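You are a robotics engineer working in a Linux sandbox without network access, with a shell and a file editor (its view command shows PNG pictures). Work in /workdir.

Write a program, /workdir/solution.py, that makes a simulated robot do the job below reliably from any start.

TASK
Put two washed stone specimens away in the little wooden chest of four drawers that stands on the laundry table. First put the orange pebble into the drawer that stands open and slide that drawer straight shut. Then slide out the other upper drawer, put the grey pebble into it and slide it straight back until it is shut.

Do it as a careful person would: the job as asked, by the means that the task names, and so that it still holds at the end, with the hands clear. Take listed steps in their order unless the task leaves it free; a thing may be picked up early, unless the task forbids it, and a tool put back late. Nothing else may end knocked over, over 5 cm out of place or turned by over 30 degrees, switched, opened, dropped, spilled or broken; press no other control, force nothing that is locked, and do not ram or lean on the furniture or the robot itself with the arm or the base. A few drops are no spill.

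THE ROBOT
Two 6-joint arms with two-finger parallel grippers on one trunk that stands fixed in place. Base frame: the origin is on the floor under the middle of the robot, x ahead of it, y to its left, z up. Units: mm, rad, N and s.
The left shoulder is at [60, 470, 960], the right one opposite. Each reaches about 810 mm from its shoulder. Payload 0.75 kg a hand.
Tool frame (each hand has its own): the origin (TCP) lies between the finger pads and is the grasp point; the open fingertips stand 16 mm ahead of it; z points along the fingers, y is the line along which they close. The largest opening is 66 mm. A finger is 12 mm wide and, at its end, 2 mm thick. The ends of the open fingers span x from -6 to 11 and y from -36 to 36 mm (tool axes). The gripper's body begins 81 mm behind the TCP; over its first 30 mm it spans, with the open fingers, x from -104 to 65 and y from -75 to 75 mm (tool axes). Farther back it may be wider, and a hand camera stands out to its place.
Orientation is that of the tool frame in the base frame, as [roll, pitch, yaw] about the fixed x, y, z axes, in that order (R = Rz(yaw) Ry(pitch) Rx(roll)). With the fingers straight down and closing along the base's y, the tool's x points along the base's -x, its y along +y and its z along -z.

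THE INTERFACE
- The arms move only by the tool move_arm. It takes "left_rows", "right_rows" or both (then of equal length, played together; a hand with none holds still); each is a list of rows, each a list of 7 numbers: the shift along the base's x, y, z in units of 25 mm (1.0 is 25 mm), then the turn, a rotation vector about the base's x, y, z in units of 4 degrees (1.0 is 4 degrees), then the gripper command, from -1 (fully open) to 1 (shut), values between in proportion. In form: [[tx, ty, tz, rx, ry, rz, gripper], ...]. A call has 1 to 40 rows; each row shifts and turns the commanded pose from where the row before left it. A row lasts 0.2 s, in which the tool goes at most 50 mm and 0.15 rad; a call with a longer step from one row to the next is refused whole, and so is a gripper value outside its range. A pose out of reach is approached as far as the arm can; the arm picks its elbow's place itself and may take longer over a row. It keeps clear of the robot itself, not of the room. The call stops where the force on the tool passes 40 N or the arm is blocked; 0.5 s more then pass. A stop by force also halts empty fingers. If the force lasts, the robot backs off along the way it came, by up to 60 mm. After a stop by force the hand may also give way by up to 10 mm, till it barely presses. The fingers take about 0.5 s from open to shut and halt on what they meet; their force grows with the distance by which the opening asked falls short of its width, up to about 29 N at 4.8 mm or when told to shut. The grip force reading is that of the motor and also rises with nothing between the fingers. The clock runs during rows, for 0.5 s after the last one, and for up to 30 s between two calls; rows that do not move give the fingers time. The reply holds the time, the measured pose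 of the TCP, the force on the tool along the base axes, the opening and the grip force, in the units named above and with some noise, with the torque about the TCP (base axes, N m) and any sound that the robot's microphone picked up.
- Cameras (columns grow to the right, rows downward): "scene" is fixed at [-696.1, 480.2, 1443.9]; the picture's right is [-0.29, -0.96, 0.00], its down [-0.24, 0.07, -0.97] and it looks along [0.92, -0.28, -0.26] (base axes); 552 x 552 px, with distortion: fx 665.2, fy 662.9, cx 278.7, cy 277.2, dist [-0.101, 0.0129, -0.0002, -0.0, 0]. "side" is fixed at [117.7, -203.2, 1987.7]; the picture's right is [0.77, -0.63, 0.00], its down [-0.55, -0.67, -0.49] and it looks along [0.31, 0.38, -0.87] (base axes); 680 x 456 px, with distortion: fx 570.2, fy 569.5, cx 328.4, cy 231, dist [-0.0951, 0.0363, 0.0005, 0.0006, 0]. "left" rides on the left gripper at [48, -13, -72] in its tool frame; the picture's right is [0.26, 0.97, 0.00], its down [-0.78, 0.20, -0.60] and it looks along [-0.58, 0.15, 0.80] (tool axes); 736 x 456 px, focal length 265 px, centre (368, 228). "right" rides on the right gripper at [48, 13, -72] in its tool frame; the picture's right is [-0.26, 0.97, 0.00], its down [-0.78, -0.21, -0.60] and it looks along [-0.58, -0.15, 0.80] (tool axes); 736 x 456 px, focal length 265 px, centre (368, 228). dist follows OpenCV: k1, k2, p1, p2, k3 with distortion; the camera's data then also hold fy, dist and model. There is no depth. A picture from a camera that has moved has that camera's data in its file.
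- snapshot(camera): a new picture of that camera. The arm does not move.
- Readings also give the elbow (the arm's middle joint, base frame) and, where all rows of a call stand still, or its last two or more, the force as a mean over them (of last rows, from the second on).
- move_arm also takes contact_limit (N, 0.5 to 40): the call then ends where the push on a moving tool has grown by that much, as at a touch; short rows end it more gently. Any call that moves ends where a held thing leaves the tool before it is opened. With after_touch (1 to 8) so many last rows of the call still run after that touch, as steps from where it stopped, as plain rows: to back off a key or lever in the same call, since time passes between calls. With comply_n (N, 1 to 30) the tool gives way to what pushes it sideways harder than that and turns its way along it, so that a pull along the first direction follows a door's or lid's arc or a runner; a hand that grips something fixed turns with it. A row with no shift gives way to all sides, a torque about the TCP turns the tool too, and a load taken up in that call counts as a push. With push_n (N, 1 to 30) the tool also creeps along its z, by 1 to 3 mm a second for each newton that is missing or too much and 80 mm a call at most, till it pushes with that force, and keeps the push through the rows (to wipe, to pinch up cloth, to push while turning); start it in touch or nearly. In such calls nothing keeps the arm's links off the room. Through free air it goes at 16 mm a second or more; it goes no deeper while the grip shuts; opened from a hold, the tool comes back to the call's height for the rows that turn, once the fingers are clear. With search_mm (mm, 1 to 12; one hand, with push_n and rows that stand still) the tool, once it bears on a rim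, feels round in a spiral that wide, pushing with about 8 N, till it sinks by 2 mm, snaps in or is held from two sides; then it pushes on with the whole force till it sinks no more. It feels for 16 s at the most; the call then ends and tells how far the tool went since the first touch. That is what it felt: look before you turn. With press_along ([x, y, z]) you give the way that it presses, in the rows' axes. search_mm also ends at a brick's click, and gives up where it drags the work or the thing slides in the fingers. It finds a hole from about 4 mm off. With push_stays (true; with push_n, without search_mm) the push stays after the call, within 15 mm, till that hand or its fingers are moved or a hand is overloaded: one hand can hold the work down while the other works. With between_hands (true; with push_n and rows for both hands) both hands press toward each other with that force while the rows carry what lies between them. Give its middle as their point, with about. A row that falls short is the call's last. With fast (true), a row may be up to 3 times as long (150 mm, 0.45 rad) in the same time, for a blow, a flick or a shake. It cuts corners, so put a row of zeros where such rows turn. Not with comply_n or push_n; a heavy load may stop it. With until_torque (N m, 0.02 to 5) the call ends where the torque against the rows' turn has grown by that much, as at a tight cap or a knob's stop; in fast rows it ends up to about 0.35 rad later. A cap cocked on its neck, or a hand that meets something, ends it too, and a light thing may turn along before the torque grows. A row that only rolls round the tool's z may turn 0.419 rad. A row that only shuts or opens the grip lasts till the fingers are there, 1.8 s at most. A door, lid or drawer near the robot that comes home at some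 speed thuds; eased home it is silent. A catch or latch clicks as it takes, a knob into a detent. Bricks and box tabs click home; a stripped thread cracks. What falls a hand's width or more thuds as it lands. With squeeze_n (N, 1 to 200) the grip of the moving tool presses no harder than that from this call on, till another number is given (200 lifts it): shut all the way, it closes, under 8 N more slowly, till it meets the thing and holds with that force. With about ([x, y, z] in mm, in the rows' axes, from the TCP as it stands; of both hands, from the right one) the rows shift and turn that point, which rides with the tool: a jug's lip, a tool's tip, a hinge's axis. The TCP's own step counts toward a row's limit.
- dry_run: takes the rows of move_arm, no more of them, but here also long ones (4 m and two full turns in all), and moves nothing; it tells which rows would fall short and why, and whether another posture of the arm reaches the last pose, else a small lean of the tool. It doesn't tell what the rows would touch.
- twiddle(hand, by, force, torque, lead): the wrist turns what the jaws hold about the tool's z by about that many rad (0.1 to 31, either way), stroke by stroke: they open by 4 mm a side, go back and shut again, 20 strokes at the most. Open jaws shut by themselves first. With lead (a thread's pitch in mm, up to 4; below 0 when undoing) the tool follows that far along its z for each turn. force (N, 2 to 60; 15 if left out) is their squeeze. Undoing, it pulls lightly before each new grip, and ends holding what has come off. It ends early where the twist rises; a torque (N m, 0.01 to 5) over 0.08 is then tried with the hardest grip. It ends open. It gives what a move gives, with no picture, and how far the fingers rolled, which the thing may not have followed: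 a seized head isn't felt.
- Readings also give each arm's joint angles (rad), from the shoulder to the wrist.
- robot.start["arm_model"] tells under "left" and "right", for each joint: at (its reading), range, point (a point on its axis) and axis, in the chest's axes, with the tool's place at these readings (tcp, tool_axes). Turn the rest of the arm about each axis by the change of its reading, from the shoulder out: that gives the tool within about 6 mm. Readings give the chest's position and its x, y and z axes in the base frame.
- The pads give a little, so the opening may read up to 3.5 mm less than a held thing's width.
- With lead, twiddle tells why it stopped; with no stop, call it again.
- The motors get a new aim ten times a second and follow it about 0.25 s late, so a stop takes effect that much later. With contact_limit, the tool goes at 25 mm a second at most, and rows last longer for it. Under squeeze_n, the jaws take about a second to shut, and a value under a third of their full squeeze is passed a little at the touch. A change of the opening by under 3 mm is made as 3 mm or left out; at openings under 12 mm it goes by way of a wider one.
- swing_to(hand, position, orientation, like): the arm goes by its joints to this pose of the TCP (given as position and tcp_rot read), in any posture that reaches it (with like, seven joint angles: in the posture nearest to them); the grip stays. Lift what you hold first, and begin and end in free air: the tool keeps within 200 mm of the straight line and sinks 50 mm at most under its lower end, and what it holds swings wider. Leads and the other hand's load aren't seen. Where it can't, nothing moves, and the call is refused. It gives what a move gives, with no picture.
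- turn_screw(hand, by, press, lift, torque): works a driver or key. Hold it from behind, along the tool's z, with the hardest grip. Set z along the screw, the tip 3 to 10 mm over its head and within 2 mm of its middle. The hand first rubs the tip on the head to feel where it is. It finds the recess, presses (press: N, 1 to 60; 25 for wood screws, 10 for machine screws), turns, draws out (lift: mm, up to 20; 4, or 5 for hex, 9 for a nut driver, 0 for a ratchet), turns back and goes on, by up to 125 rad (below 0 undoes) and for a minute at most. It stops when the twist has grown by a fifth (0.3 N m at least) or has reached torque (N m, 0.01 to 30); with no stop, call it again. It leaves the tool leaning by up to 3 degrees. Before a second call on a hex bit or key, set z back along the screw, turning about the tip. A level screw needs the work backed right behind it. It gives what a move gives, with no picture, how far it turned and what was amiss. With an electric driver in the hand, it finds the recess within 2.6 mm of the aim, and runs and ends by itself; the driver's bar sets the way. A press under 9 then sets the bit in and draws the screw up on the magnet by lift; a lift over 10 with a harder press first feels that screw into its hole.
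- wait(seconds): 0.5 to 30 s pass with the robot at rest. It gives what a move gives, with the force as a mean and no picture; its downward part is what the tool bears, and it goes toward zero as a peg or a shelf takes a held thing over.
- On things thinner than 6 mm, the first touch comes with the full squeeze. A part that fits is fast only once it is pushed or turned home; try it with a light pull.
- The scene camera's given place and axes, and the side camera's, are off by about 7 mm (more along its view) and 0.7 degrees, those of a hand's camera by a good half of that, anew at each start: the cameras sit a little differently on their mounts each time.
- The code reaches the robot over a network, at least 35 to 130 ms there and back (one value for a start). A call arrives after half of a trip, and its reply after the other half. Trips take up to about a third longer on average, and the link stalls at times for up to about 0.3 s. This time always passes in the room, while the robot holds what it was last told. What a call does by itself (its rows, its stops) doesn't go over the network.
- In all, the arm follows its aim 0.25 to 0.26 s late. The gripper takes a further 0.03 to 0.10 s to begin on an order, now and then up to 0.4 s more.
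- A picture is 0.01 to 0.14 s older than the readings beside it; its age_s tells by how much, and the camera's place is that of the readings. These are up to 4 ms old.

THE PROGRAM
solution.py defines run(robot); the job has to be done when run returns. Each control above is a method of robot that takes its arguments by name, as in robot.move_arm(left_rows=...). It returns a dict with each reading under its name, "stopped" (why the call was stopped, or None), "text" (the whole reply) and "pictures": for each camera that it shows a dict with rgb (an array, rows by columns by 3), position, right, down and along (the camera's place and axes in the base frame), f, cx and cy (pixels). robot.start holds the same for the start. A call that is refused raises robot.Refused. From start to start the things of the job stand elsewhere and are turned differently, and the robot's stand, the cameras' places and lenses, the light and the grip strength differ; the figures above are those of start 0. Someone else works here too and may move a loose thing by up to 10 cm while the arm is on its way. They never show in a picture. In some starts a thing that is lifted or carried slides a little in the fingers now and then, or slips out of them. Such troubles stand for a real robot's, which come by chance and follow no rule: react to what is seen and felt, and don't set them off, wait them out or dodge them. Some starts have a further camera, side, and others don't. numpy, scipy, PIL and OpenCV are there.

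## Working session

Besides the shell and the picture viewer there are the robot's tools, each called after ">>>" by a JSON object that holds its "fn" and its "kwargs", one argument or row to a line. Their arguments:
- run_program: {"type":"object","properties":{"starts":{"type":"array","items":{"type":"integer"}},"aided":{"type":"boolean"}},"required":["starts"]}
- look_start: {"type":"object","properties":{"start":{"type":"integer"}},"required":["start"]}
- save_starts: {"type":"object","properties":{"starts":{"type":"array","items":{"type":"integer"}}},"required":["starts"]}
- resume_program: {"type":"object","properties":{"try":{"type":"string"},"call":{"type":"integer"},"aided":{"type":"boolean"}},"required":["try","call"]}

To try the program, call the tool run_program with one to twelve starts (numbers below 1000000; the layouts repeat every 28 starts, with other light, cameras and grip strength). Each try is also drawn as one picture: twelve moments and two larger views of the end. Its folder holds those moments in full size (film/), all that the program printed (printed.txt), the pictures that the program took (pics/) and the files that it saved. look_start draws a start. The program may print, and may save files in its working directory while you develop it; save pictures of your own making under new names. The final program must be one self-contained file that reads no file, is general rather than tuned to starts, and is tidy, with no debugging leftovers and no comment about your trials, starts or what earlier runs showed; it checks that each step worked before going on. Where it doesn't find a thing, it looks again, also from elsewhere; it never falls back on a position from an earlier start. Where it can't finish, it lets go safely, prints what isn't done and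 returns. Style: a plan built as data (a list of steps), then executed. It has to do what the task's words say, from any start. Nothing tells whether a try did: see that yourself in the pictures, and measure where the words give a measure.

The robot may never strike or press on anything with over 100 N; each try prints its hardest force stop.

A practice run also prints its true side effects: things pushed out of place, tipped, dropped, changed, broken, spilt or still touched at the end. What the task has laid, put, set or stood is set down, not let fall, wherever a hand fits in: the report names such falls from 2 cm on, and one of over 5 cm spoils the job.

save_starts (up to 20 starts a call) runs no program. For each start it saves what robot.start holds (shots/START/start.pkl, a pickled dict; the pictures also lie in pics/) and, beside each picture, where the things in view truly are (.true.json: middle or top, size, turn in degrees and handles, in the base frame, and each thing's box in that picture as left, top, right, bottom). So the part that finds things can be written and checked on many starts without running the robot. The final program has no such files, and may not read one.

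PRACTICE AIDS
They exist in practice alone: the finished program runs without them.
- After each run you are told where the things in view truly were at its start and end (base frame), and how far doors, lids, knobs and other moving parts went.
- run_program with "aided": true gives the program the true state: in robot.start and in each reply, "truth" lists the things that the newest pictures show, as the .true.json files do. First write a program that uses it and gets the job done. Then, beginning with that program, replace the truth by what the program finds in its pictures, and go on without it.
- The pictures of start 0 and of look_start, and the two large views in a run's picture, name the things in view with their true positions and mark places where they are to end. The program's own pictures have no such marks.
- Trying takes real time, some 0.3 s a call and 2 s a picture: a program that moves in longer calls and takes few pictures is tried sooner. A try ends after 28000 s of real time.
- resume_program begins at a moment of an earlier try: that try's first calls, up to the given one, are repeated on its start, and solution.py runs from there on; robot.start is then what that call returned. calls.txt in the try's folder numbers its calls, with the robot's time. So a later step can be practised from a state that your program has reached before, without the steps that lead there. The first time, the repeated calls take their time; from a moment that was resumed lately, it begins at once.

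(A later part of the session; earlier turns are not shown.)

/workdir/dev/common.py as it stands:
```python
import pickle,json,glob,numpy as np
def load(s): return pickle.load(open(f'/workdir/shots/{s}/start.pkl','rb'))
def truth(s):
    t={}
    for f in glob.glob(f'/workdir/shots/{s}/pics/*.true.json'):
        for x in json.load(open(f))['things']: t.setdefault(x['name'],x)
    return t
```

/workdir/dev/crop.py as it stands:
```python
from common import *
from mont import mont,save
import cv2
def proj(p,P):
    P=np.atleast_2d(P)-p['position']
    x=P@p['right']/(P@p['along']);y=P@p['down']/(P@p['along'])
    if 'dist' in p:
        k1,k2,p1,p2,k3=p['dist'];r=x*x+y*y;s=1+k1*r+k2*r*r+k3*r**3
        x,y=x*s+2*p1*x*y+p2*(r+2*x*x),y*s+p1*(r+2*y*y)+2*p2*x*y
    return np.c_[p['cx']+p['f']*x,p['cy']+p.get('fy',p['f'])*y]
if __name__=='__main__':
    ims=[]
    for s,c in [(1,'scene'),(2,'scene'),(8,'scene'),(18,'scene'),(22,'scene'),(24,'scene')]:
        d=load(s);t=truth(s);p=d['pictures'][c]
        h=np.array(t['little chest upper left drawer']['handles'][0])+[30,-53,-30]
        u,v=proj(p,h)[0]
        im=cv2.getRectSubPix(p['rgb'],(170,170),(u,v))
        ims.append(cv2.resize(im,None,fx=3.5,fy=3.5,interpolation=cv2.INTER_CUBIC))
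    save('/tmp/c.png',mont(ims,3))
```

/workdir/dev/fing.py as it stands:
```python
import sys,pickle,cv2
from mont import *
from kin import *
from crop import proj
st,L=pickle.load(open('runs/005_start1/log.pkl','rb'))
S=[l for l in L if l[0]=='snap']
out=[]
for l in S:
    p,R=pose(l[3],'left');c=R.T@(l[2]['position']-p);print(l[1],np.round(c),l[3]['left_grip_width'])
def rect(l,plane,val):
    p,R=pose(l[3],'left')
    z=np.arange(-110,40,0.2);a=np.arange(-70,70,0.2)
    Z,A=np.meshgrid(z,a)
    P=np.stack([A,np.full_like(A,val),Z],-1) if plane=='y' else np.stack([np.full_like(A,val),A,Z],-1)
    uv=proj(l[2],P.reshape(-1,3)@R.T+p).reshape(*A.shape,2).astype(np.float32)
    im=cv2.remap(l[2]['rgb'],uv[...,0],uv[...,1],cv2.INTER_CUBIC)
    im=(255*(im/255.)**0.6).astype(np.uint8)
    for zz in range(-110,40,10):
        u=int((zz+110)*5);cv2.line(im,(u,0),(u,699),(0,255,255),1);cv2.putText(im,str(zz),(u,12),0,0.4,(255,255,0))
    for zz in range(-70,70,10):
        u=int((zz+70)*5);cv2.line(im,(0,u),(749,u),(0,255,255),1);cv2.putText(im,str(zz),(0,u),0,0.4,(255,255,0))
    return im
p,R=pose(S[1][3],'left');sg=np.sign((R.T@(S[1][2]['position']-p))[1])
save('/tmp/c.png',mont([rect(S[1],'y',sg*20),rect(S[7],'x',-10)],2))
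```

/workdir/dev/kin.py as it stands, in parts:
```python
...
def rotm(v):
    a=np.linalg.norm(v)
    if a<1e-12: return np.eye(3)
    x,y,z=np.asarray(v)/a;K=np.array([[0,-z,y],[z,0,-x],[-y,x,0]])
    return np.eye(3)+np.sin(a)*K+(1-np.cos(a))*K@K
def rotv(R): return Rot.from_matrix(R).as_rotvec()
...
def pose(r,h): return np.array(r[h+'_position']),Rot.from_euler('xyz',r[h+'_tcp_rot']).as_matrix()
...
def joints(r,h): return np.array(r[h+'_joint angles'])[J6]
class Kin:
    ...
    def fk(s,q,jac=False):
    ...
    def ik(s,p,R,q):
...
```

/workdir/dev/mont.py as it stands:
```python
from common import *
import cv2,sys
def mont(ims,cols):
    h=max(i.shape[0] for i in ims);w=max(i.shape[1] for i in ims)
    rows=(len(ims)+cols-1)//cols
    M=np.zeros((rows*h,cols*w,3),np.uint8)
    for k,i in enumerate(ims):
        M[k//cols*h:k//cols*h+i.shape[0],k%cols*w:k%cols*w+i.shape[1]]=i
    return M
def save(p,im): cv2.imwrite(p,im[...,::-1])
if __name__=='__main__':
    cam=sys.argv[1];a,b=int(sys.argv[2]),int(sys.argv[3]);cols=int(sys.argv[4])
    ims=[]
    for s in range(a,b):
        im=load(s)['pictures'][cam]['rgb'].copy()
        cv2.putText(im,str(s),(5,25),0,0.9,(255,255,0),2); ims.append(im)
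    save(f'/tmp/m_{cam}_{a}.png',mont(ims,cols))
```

>>> {"fn": "run_program", "kwargs": {
  "starts": [29,8,21],
  "aided": true
}}

```text
start 29: the program ran to its end; ended at 71 s after 67 calls; force stops 0; side effects: none; picture: runs/006_start29/film.png
truly, at the start (base frame, mm): agate pebble middle [369.0, 18.0, 910.0], turned -86.0 degrees; upper right drawer of the little chest top [553.0, 16.0, 980.0], turned -90.0 degrees; little chest upper right drawer middle [552.0, 16.0, 1001.0], slid to 55.0 (shut 0.0, open 55.0); little chest upper left drawer middle [607.0, 123.0, 1001.0], slid to 0.0 (shut 0.0, open 55.0); granite pebble middle [358.0, 186.0, 915.0], turned -103.0 degrees; upper left drawer of the little chest top [608.0, 123.0, 980.0], turned -90.0 degrees; spray bottle trigger middle [350.0, -453.0, 1125.0], turned to -0.0 degrees (shut 0.0, open 20.0); spray bottle middle [350.0, -490.0, 1035.0], turned -90.0 degrees; fuse box cover middle [330.0, 584.0, 1357.0], turned to -0.0 degrees (shut 0.0, open 100.0); fuse box sockets breaker middle [258.0, 605.0, 1379.0], turned to 28.0 degrees (shut -28.0, open 28.0); fuse box lights breaker middle [240.0, 605.0, 1379.0], turned to 28.0 degrees (shut -28.0, open 28.0); fuse box main breaker middle [214.0, 600.0, 1381.0], turned to 28.0 degrees (shut -28.0, open 28.0); fuse box oven breaker middle [420.0, 605.0, 1379.0], turned to 28.0 degrees (shut -28.0, open 28.0); iron heat dial middle [650.0, -365.0, 979.0], turned to 0.0 degrees (shut 0.0, open 270.0); laundry table left drawer middle [416.0, 282.0, 798.0], slid to 0.0 (shut 0.0, open 270.0); iron middle [650.0, -350.0, 976.0], turned -90.0 degrees
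truly, at the end (base frame, mm): agate pebble middle [369.0, 18.0, 910.0], turned -86.0 degrees; upper right drawer of the little chest top [553.0, 16.0, 980.0], turned -90.0 degrees; little chest upper right drawer middle [552.0, 16.0, 1001.0], slid to 55.0 (shut 0.0, open 55.0); little chest upper left drawer middle [607.0, 123.0, 1001.0], slid to 0.0 (shut 0.0, open 55.0); granite pebble middle [358.0, 186.0, 915.0], turned -103.0 degrees; upper left drawer of the little chest top [608.0, 123.0, 980.0], turned -90.0 degrees; little chest lower right drawer middle [607.0, 16.0, 933.0], slid to 0.0 (shut 0.0, open 55.0); little chest middle [613.0, 70.0, 975.0], turned -90.0 degrees; mussel shell middle [489.0, -146.0, 910.0], turned -90.0 degrees; little chest lower left drawer middle [607.0, 123.0, 933.0], slid to 0.0 (shut 0.0, open 55.0); spray bottle trigger middle [350.0, -453.0, 1125.0], turned to -0.0 degrees (shut 0.0, open 20.0); laundry table right drawer middle [416.0, -223.0, 798.0], slid to 0.0 (shut 0.0, open 270.0); laundry table left drawer middle [416.0, 282.0, 798.0], slid to 0.0 (shut 0.0, open 270.0); iron heat dial middle [650.0, -365.0, 979.0], turned to 0.0 degrees (shut 0.0, open 270.0); spray bottle middle [350.0, -490.0, 1035.0], turned -90.0 degrees; buttons drawer middle [744.0, -283.0, 1384.0], slid to 0.0 (shut 0.0, open 122.0)
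truly, parts that move: little chest upper right drawer slides from 0 (shut) to 55 (open) mm: 55 at the start, 55 to 55 on the way, 55 at the end; little chest upper left drawer slides from 0 (shut) to 55 (open) mm: 0 at the start, 0 to 0 on the way, 0 at the end; spray bottle trigger turns from 0 (shut) to 20 (open) degrees: -0 at the start, -0 to -0 on the way, -0 at the end; fuse box cover turns from 0 (shut) to 100 (open) degrees: -0 at the start, -0 to -0 on the way, -0 at the end; fuse box sockets breaker turns from -28 (shut) to 28 (open) degrees: 28 at the start, 28 to 28 on the way, 28 at the end; fuse box lights breaker turns from -28 (shut) to 28 (open) degrees: 28 at the start, 28 to 28 on the way, 28 at the end; fuse box main breaker turns from -28 (shut) to 28 (open) degrees: 28 at the start, 28 to 28 on the way, 28 at the end; fuse box oven breaker turns from -28 (shut) to 28 (open) degrees: 28 at the start, 28 to 28 on the way, 28 at the end
real 180.89311742782593 Tue Dec 29 06:28:59 2026

start 8: the program ran to its end; ended at 66 s after 58 calls; force stops 0; side effects: none; picture: runs/006_start8/film.png
truly, at the start (base frame, mm): agate pebble middle [441.0, -20.0, 910.0], turned 118.0 degrees; upper right drawer of the little chest top [553.0, 16.0, 980.0], turned -90.0 degrees; little chest upper right drawer middle [552.0, 16.0, 1001.0], slid to 55.0 (shut 0.0, open 55.0); little chest upper left drawer middle [607.0, 123.0, 1001.0], slid to 0.0 (shut 0.0, open 55.0); granite pebble middle [356.0, 67.0, 915.0], turned 97.0 degrees; spray bottle trigger middle [350.0, -453.0, 1125.0], turned to -0.0 degrees (shut 0.0, open 20.0); spray bottle middle [350.0, -490.0, 1035.0], turned -90.0 degrees; fuse box cover middle [330.0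, 584.0, 1357.0], turned to -0.0 degrees (shut 0.0, open 100.0); fuse box lights breaker middle [240.0, 605.0, 1379.0], turned to 28.0 degrees (shut -28.0, open 28.0); fuse box main breaker middle [214.0, 600.0, 1381.0], turned to 28.0 degrees (shut -28.0, open 28.0); fuse box oven breaker middle [420.0, 605.0, 1379.0], turned to 28.0 degrees (shut -28.0, open 28.0); mussel shell middle [489.0, -219.0, 910.0], turned -90.0 degrees; iron heat dial middle [650.0, -365.0, 979.0], turned to 0.0 degrees (shut 0.0, open 270.0); iron middle [650.0, -350.0, 976.0], turned -90.0 degrees
truly, at the end (base frame, mm): agate pebble middle [441.0, -20.0, 910.0], turned 118.0 degrees; upper right drawer of the little chest top [553.0, 16.0, 980.0], turned -90.0 degrees; little chest upper right drawer middle [552.0, 16.0, 1001.0], slid to 55.0 (shut 0.0, open 55.0); little chest upper left drawer middle [607.0, 123.0, 1001.0], slid to 0.0 (shut 0.0, open 55.0); granite pebble middle [356.0, 67.0, 915.0], turned 97.0 degrees; upper left drawer of the little chest top [608.0, 123.0, 980.0], turned -90.0 degrees; fuse box cover middle [330.0, 584.0, 1357.0], turned to -0.0 degrees (shut 0.0, open 100.0); mussel shell middle [489.0, -219.0, 910.0], turned -90.0 degrees; little chest lower right drawer middle [607.0, 16.0, 933.0], slid to 0.0 (shut 0.0, open 55.0); little chest middle [613.0, 70.0, 975.0], turned -90.0 degrees; fuse box lights breaker middle [240.0, 605.0, 1379.0], turned to 28.0 degrees (shut -28.0, open 28.0); fuse box main breaker middle [214.0, 600.0, 1381.0], turned to 28.0 degrees (shut -28.0, open 28.0); fuse box oven breaker middle [420.0, 605.0, 1379.0], turned to 28.0 degrees (shut -28.0, open 28.0); little chest lower left drawer middle [607.0, 123.0, 933.0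], slid to 0.0 (shut 0.0, open 55.0); spray bottle trigger middle [350.0, -453.0, 1125.0], turned to -0.0 degrees (shut 0.0, open 20.0)
truly, parts that move: little chest upper right drawer slides from 0 (shut) to 55 (open) mm: 55 at the start, 55 to 55 on the way, 55 at the end; little chest upper left drawer slides from 0 (shut) to 55 (open) mm: 0 at the start, 0 to 0 on the way, 0 at the end; spray bottle trigger turns from 0 (shut) to 20 (open) degrees: -0 at the start, -0 to -0 on the way, -0 at the end; fuse box cover turns from 0 (shut) to 100 (open) degrees: -0 at the start, -0 to -0 on the way, -0 at the end; fuse box lights breaker turns from -28 (shut) to 28 (open) degrees: 28 at the start, 28 to 28 on the way, 28 at the end; fuse box main breaker turns from -28 (shut) to 28 (open) degrees: 28 at the start, 28 to 28 on the way, 28 at the end; fuse box oven breaker turns from -28 (shut) to 28 (open) degrees: 28 at the start, 28 to 28 on the way, 28 at the end; iron heat dial turns from 0 (shut) to 270 (open) degrees: 0 at the start, 0 to 0 on the way, 0 at the end
real 169.0353717803955 Tue Dec 29 06:28:59 2026

start 21: the program ran to its end; ended at 63 s after 58 calls; force stops 0; side effects: none; picture: runs/006_start21/film.png
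truly, at the start (base frame, mm): agate pebble middle [365.0, 9.0, 910.0], turned -150.0 degrees; upper right drawer of the little chest top [603.0, -34.0, 980.0], turned -90.0 degrees; little chest upper right drawer middle [602.0, -34.0, 1001.0], slid to 55.0 (shut 0.0, open 55.0); little chest upper left drawer middle [657.0, 73.0, 1001.0], slid to 0.0 (shut 0.0, open 55.0); granite pebble middle [450.0, 123.0, 915.0], turned -141.0 degrees; spray bottle trigger middle [400.0, -503.0, 1125.0], turned to -0.0 degrees (shut 0.0, open 20.0); spray bottle middle [400.0, -540.0, 1035.0], turned -90.0 degrees; fuse box cover middle [380.0, 534.0, 1357.0], turned to -0.0 degrees (shut 0.0, open 100.0); fuse box main breaker middle [264.0, 550.0, 1381.0], turned to 28.0 degrees (shut -28.0, open 28.0); iron heat dial middle [700.0, -415.0, 979.0], turned to 0.0 degrees (shut 0.0, open 270.0)
truly, at the end (base frame, mm): agate pebble middle [365.0, 9.0, 910.0], turned -150.0 degrees; upper right drawer of the little chest top [603.0, -34.0, 980.0], turned -90.0 degrees; little chest upper right drawer middle [602.0, -34.0, 1001.0], slid to 55.0 (shut 0.0, open 55.0); little chest upper left drawer middle [657.0, 73.0, 1001.0], slid to 0.0 (shut 0.0, open 55.0); granite pebble middle [450.0, 123.0, 915.0], turned -141.0 degrees; upper left drawer of the little chest top [658.0, 73.0, 980.0], turned -90.0 degrees; mussel shell middle [539.0, -180.0, 910.0], turned -90.0 degrees; little chest lower right drawer middle [657.0, -34.0, 933.0], slid to 0.0 (shut 0.0, open 55.0); little chest middle [663.0, 20.0, 975.0], turned -90.0 degrees; little chest lower left drawer middle [657.0, 73.0, 933.0], slid to 0.0 (shut 0.0, open 55.0); fuse box cover middle [380.0, 534.0, 1357.0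], turned to -0.0 degrees (shut 0.0, open 100.0); fuse box main breaker middle [264.0, 550.0, 1381.0], turned to 28.0 degrees (shut -28.0, open 28.0); iron heat dial middle [700.0, -415.0, 979.0], turned to 0.0 degrees (shut 0.0, open 270.0); iron middle [700.0, -400.0, 976.0], turned -90.0 degrees
truly, parts that move: little chest upper right drawer slides from 0 (shut) to 55 (open) mm: 55 at the start, 55 to 55 on the way, 55 at the end; little chest upper left drawer slides from 0 (shut) to 55 (open) mm: 0 at the start, 0 to 0 on the way, 0 at the end; spray bottle trigger turns from 0 (shut) to 20 (open) degrees: -0 at the start, -0 to -0 on the way, -0 at the end; fuse box cover turns from 0 (shut) to 100 (open) degrees: -0 at the start, -0 to -0 on the way, -0 at the end; fuse box main breaker turns from -28 (shut) to 28 (open) degrees: 28 at the start, 28 to 28 on the way, 28 at the end; iron heat dial turns from 0 (shut) to 270 (open) degrees: 0 at the start, 0 to 0 on the way, 0 at the end; little chest lower left drawer slides from 0 (shut) to 55 (open) mm: 0 at the start, 0 to 0 on the way, 0 at the end; little chest lower right drawer slides from 0 (shut) to 55 (open) mm: 0 at the start, 0 to 0 on the way, 0 at the end
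real 172.77454662322998 Tue Dec 29 06:29:03 2026
```

```bash
cd /workdir; cat > dev/band.py <<'E'
import pickle,glob
from kin import *
np.set_printoptions(linewidth=200,suppress=True)
rows=[]
for f in sorted(glob.glob('runs/006_*/log.pkl')):
    st,L=pickle.load(open(f,'rb'));K={h:Kin(st,h) for h in('left','right')};prev={h:pose(st,h) for h in K}
    for l in L:
        if l[0]!='move': continue
        _,h,p,R,r,tag=l;q=joints(r,h);qc,e=K[h].ik(p,R,q);p0,R0=prev[h];prev[h]=(p,R)
        qb,_=K[h].ik(p+(p0-p)*.25,rotm(rotv(R0@R.T)*.25)@R,qc)
        pm,Rm=pose(r,h);pf,Rf=K[h].fk(q)
        # lever arms
        pp,RR,J=K[h].fk(q,True)
        rows.append((f[9:16],h,q,qc-q,qc-qb,J[2],np.linalg.norm(pf-pm),tag))
print('fk err',np.percentile([r[6] for r in rows],[50,90,100]))
for j in range(6):
    print('joint',j)
    for sg in(1,-1):
        S=[r for r in rows if r[4][j]*sg>0.02 and r[7]=='walk']
        print(' dir',sg,' '.join(f"{r[0][5:]}{r[1][0]}:{r[5][j]:.0f}:{r[3][j]*1000:.0f}" for r in sorted(S,key=lambda r:r[5][j])))
E
python3 dev/band.py; python3 - <<'E'
import sys,pickle,cv2; sys.path.insert(0,'dev')
from mont import *
from kin import *
from crop import proj
st,L=pickle.load(open('runs/006_start29/log.pkl','rb'))
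S=[l for l in L if l[0]=='snap' and l[1][0]=='t']
for l in S:
    p,R=pose(l[3],'left');c=R.T@(l[2]['position']-p);print(l[1],np.round(c),round(np.degrees(np.arctan2(c[1],c[0]))),end='; ')
ims=[cv2.resize(l[2]['rgb'][50:260,250:520],None,fx=1.5,fy=1.5) for l in S]
save('/tmp/c.png',mont(ims,5))
E
```

```text
fk err [0.52811411 0.76735736 0.99559353]
joint 0
 dir 1 21l:-0:-1 21l:-0:-6 21l:-0:-0 21l:-0:2 21r:0:1 29l:-0:-4 29l:-0:-2 29l:-0:-4 29l:-0:-1 29l:-0:-3 29l:-0:-6 29l:-0:-6 8/l:-0:-0 8/l:-0:1 8/l:-0:-10 8/l:-0:-3 8/l:-0:-2 8/r:0:-2 8/r:0:-0 8/r:0:2 8/r:0:-4
 dir -1 21l:-0:-10 21l:-0:-5 21l:-0:-6 21l:-0:-6 21l:-0:-6 21r:0:-6 21r:0:-6 21r:0:-6 29l:-0:-12 29l:-0:-7 29l:-0:-11 29l:-0:-12 29l:-0:-15 29l:-0:-11 8/l:-0:-5 8/l:-0:-10 8/l:-0:-5 8/l:-0:-5 8/r:0:-5 8/r:0:-6 8/r:0:-9 8/r:0:-10 8/r:0:-9 8/r:0:-10
joint 1
 dir 1 21r:-610:-14 21r:-604:3 8/r:-601:11 21l:-563:-3 21r:-559:3 21l:-553:2 21l:-552:9 8/r:-549:5 8/r:-538:2 21l:-528:1 8/l:-524:5 29l:-513:10 21l:-513:0 29l:-510:3 8/l:-510:-4 8/l:-493:4 29l:-491:4 8/l:-488:-2 21l:-487:-5 8/l:-482:-0 8/l:-478:3 21r:-471:-1 29l:-471:2 29l:-467:11 8/l:-463:4 8/l:-459:2 8/l:-451:1 29l:-450:8 8/l:-448:-0 29l:-442:9 29l:-423:7 29l:-422:5
 dir -1 8/r:-569:-38 21l:-564:-37 21l:-555:-37 21r:-522:-40 8/r:-514:-43 8/r:-493:-30 21l:-475:-30 8/l:-466:-26 29l:-464:-30 8/l:-430:-29 21l:-426:-25 8/l:-418:-21 29l:-377:-28 29l:-375:-21 8/l:-362:-15 8/l:-340:-25 29l:-334:-22
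joint 2
 dir 1 21l:-473:-4 21l:-471:4 8/r:-461:-0 21l:-447:0 21r:-443:3 21l:-438:-0 21r:-437:8 21r:-435:5 8/l:-432:-7 29l:-429:1 8/r:-423:0 21r:-418:3 8/l:-417:8 8/l:-416:-1 8/l:-407:10 8/l:-403:2 21l:-397:-2 21r:-394:-1 8/l:-379:11 29l:-379:-2 8/r:-378:14 29l:-360:1 29l:-338:-4 8/r:-319:-10
 dir -1 21r:-436:-17 21l:-418:-13 21l:-415:-21 21l:-411:-17 8/l:-410:-15 8/l:-406:-12 21l:-405:-22 8/l:-405:-11 21r:-404:-12 29l:-401:-19 21r:-396:-14 8/r:-391:-38 21l:-390:-13 21r:-390:-28 29l:-384:-21 8/l:-380:-25 21l:-364:-39 29l:-357:-20 29l:-350:-13 8/r:-348:-34 8/l:-337:-13 8/l:-334:-17 8/r:-334:-14 8/l:-329:-23 21l:-327:-2 8/l:-322:-15 29l:-314:-9 29l:-311:-19 8/l:-306:-23 29l:-302:-24 21r:-272:-11
joint 3
 dir 1 29l:-140:14 21l:-101:18 8/r:-87:11 8/l:-86:10 21r:-85:9 8/l:-78:20 29l:-78:11 21l:-75:6 21r:-72:10 21r:-56:20 8/l:-49:17 8/r:-48:13 29l:-42:14 8/l:-30:8 21r:-30:11 21l:-30:11 21l:-23:18 21l:-21:29 21r:-15:13 8/r:-15:7 8/l:-12:11 29l:-9:14 29l:-9:7 8/r:-6:12 29l:-4:15 29l:-3:19 8/l:-2:12
 dir -1 8/r:-170:5 29l:-145:4 21r:-135:14 29l:-127:9 21r:-122:1 29l:-119:5 21l:-111:1 29l:-103:6 8/l:-97:-4 21r:-94:-3 21r:-92:5 8/l:-89:8 21l:-86:16 21l:-86:14 29l:-79:9 8/r:-77:6 8/l:-71:-0 21l:-70:7 21l:-61:30 8/r:-60:23 8/r:-57:8 21l:-52:14 21l:-47:26 21r:-43:19 8/r:-37:4 8/l:-36:8 29l:-32:7 21l:-19:13 29l:-18:10 21l:-16:2 8/l:-12:14 8/l:-6:46
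joint 4
 dir 1 21l:-138:3 21l:-110:9 8/r:-104:11 21r:-103:2 8/l:-102:-2 8/l:-102:4 21l:-93:11 21l:-78:26 21r:-75:-1 29l:-75:7 29l:-73:1 21l:-70:7 8/l:-64:-12 29l:-57:9 8/l:-53:5 29l:-49:1 29l:-46:1 8/l:-38:3 8/l:-37:12 21l:-33:-5 8/l:-31:2 8/r:-23:13 8/l:-22:4 29l:-20:3 8/r:-18:-3 29l:-17:10 29l:-13:-7 21r:-13:4 29l:-13:-6 8/l:-11:12 29l:-8:12 8/r:-8:14 21r:-3:0
 dir -1 21l:-160:-2 21l:-146:-2 8/l:-135:-20 8/r:-134:-6 21r:-122:-9 21r:-122:-10 21l:-120:-8 21r:-118:-10 21l:-109:1 8/l:-107:-16 21l:-94:0 21l:-94:-8 8/l:-93:-13 29l:-90:-7 8/r:-86:-12 29l:-85:-13 8/l:-79:1 8/l:-71:-18 21r:-69:-10 29l:-46:-1 21r:-41:-8 21l:-38:-16 8/r:-29:-8 8/r:-21:1 29l:30:-8
joint 5
 dir 1 21l:-0:-13 21l:-0:-18 21l:-0:-32 21l:-0:-16 8/l:-0:-54 21l:-0:-11 8/l:-0:-5 8/l:-0:1 8/l:-0:-9 8/l:-0:5 8/l:-0:-16 8/r:-0:-8 8/r:-0:-18 21l:-0:-4 8/l:-0:-9 8/r:-0:0 8/l:-0:-3 8/r:-0:1 21r:-0:-5 21r:0:4 29l:0:-10 21r:0:4 29l:0:-11 21r:0:-10 21r:0:0 29l:0:-1 29l:0:-7 29l:0:-2 29l:0:-9 29l:0:-12
 dir -1 21l:-0:-16 21l:-0:-18 21l:-0:-29 21l:-0:-13 21l:-0:-15 21l:-0:-6 8/l:-0:-9 8/l:-0:-21 21r:-0:-10 8/r:-0:-9 8/l:-0:-15 8/r:-0:-2 8/l:-0:-15 8/r:-0:-3 8/l:-0:-2 21r:-0:-9 8/r:-0:-6 8/r:-0:-5 21r:-0:-15 29l:-0:-10 29l:0:-10 8/l:0:2 29l:0:-16 8/l:0:-5 21r:0:-9 29l:0:-17 29l:0:-17 29l:0:-8
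t-45 [  46. -234.  -51.] -79; t-30 [ -14. -238.  -50.] -93; t-15 [ -76. -226.  -49.] -109; t0 [-131. -198.  -47.] -123; t15 [-179. -156.  -47.] -139; t30 [-216. -102.  -46.] -155; t45 [-235.  -43.  -47.] -170; t60 [-238.   22.  -46.] 175; t75 [-225.   84.  -47.] 160; t90 [-194.  140.  -47.] 144; t105 [-151.  186.  -46.] 129; t120 [-97. 220. -48.] 114; t135 [-39. 237. -48.] 99; t150 [ 24. 239. -48.] 84; 
```

View /tmp/c.png

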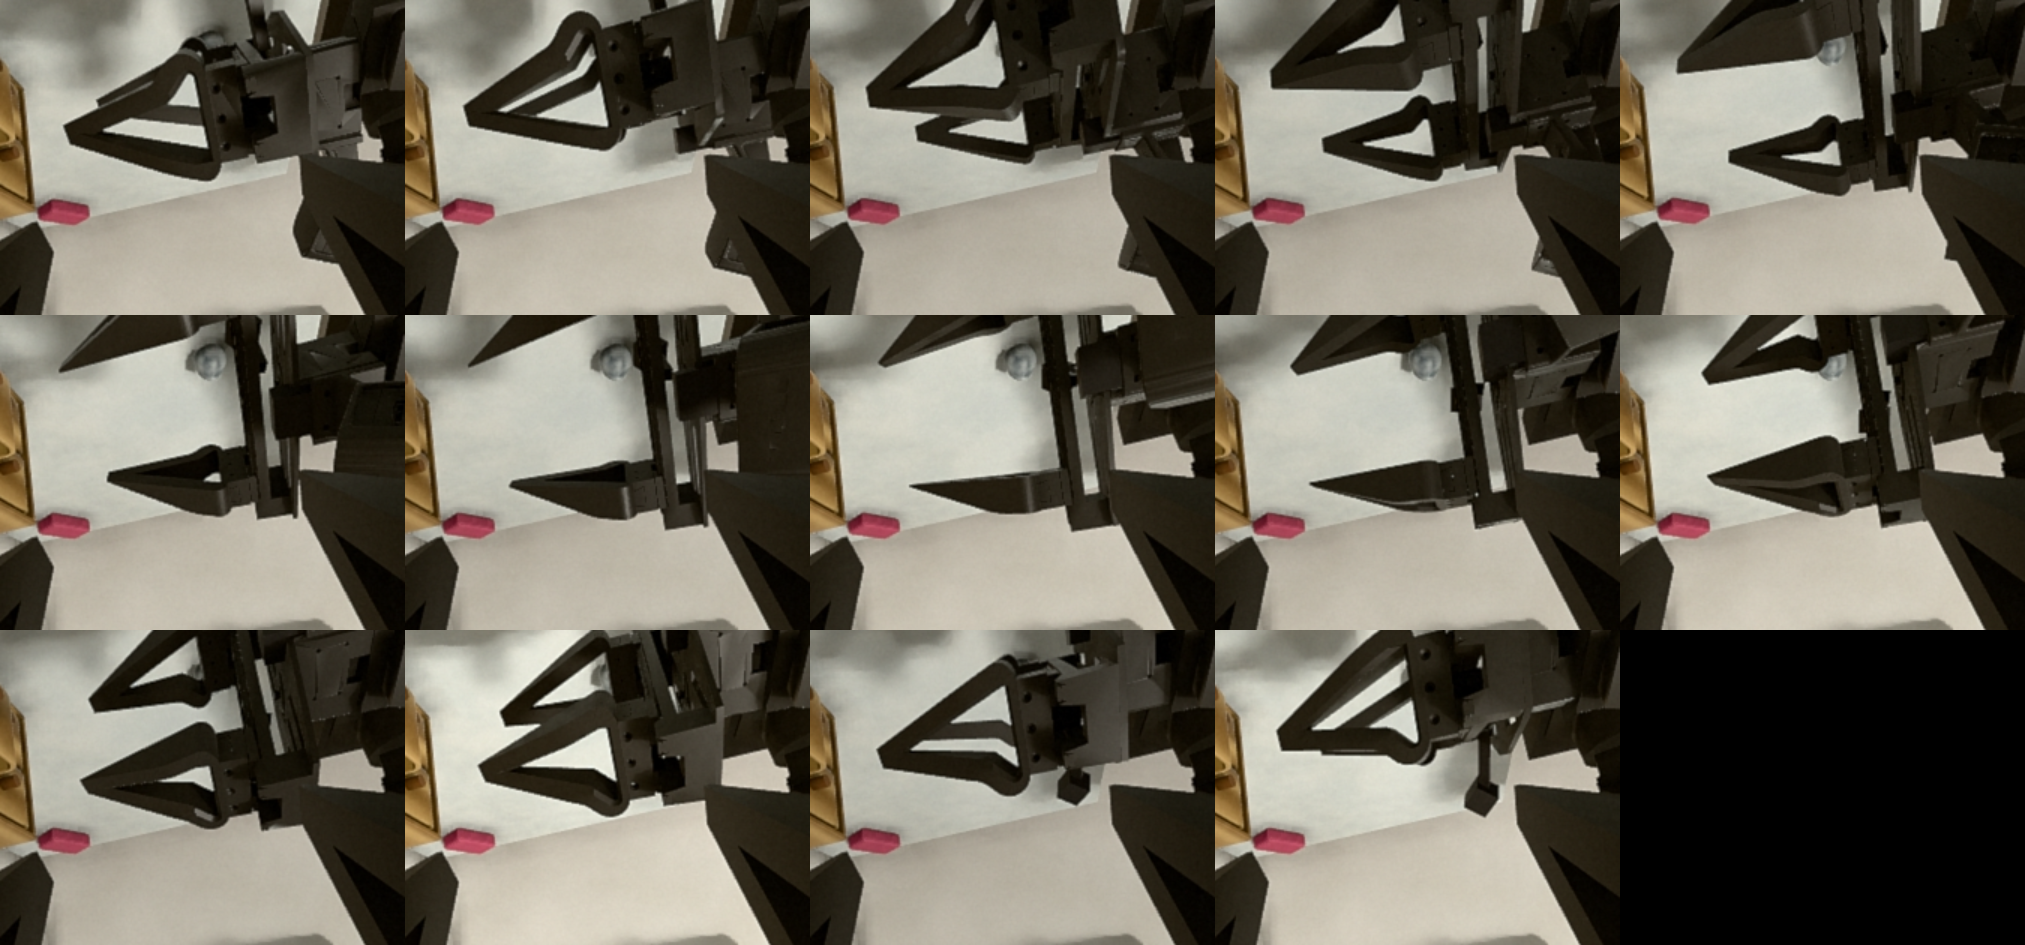

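```bash
cd /workdir; sed -i "s#runs/005_start1#runs/006_start29#; s#S=\[l for l in L if l\[0\]=='snap'\]#S=[l for l in L if l[0]=='snap' and l[1][0]=='t']#; s#^for l in S:#for l in []:#; s#^save.*#save('/tmp/c.png',mont([rect(S[7],'x',0),rect(S[12],'y',37)],2))#" dev/fing.py; python3 dev/fing.py; python3 - <<'E'
import sys,pickle,cv2; sys.path.insert(0,'dev')
from mont import *
ims=[]
for s,idx in((29,(1,3,5,8)),(8,(2,6,10,18)),(21,(3,9,17,20))):
    st,L=pickle.load(open(f'runs/006_start{s}/log.pkl','rb'))
    S=[l for l in L if l[0]=='snap' and l[1]=='walk']
    ims+=[cv2.resize(S[i][2]['rgb'],None,fx=.66,fy=.66,interpolation=cv2.INTER_AREA) for i in idx]
save('/tmp/d.png',mont(ims,4))
E
```

```text
(no output)
```

View /tmp/c.png

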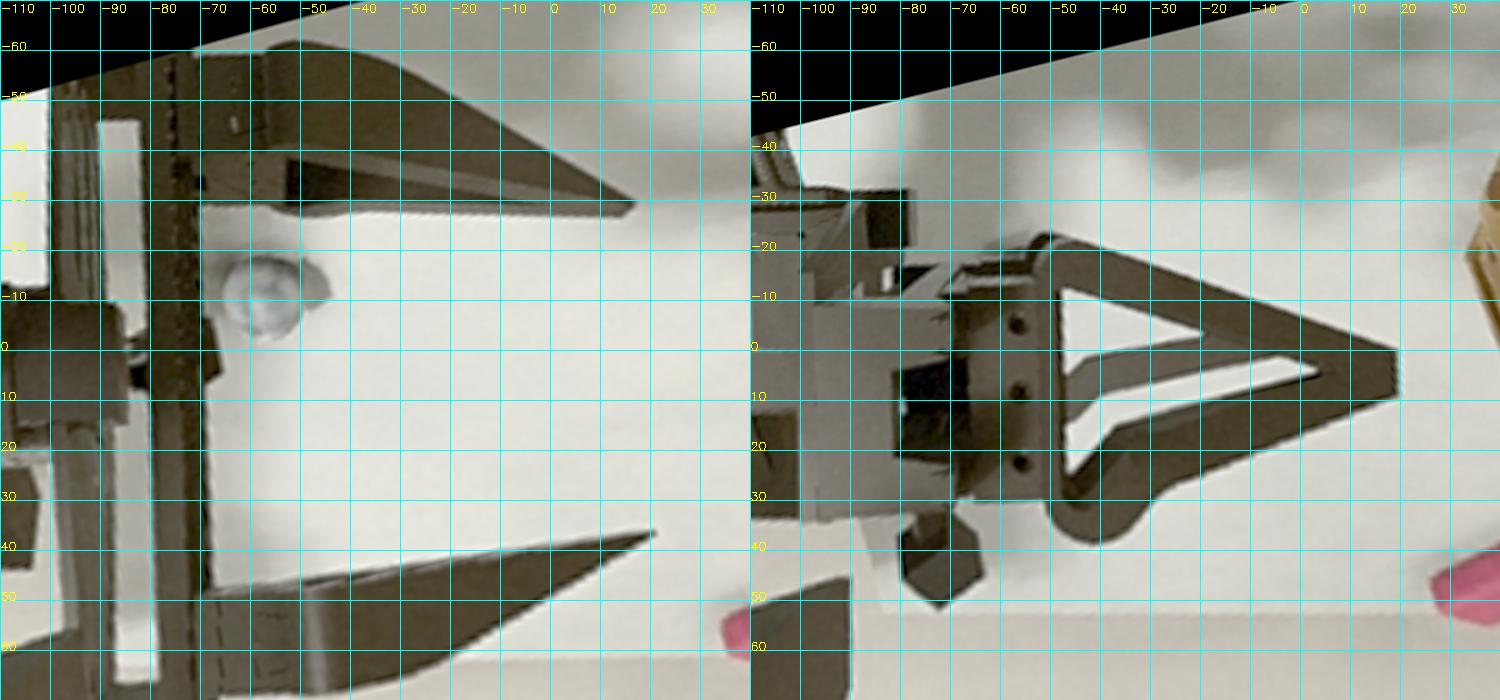

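View /tmp/d.png

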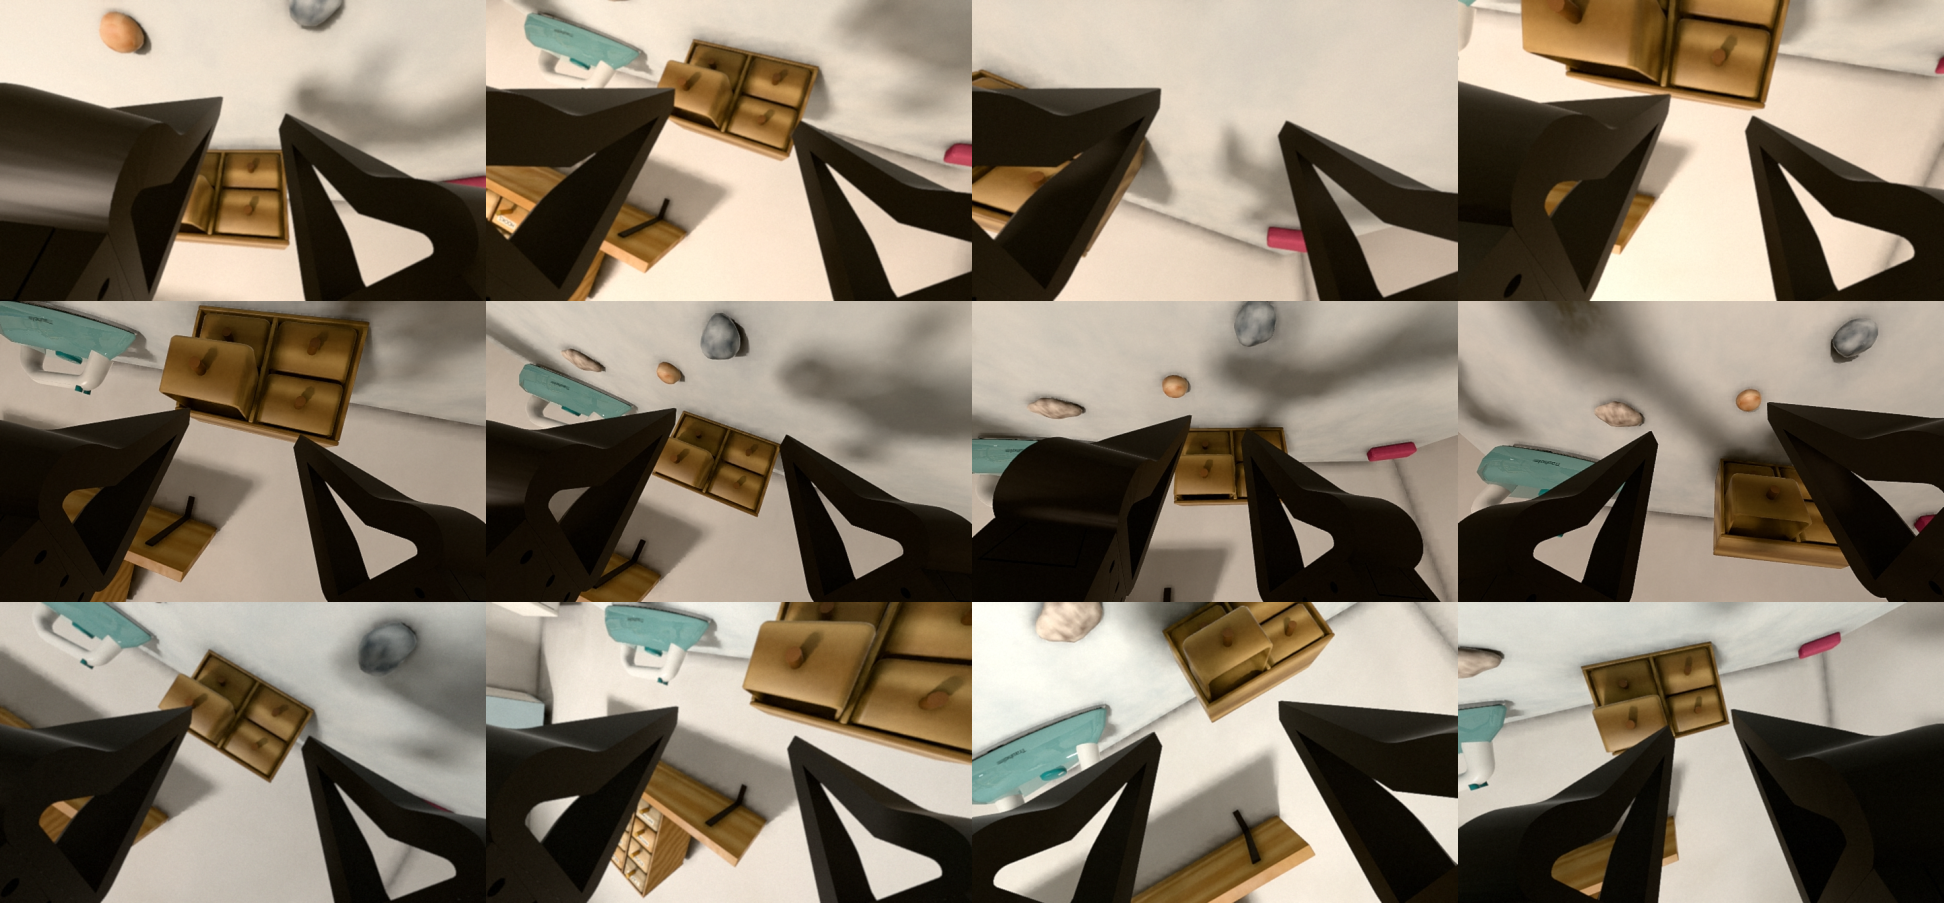

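```bash
cd /workdir
python3 - <<'E'
import sys,pickle,cv2; sys.path.insert(0,'dev')
from mont import *
st,L=pickle.load(open('runs/004_start0/log.pkl','rb'))
ims=[list(r['pictures'].values())[0]['rgb'] for t,r,l in L if t in('v',)]
a=cv2.resize(ims[2][50:290,260:650],None,fx=2.5,fy=2.5,interpolation=cv2.INTER_CUBIC)
st,L=pickle.load(open('runs/006_start8/log.pkl','rb'))
S=[l for l in L if l[0]=='snap' and l[1]=='walk']
b=cv2.resize(S[2][2]['rgb'][0:240,200:590],None,fx=2.5,fy=2.5,interpolation=cv2.INTER_CUBIC)
save('/tmp/c.png',(255*(mont([a,b],2)/255.)**.7).astype(np.uint8))
E
```

```text
(no output)
```

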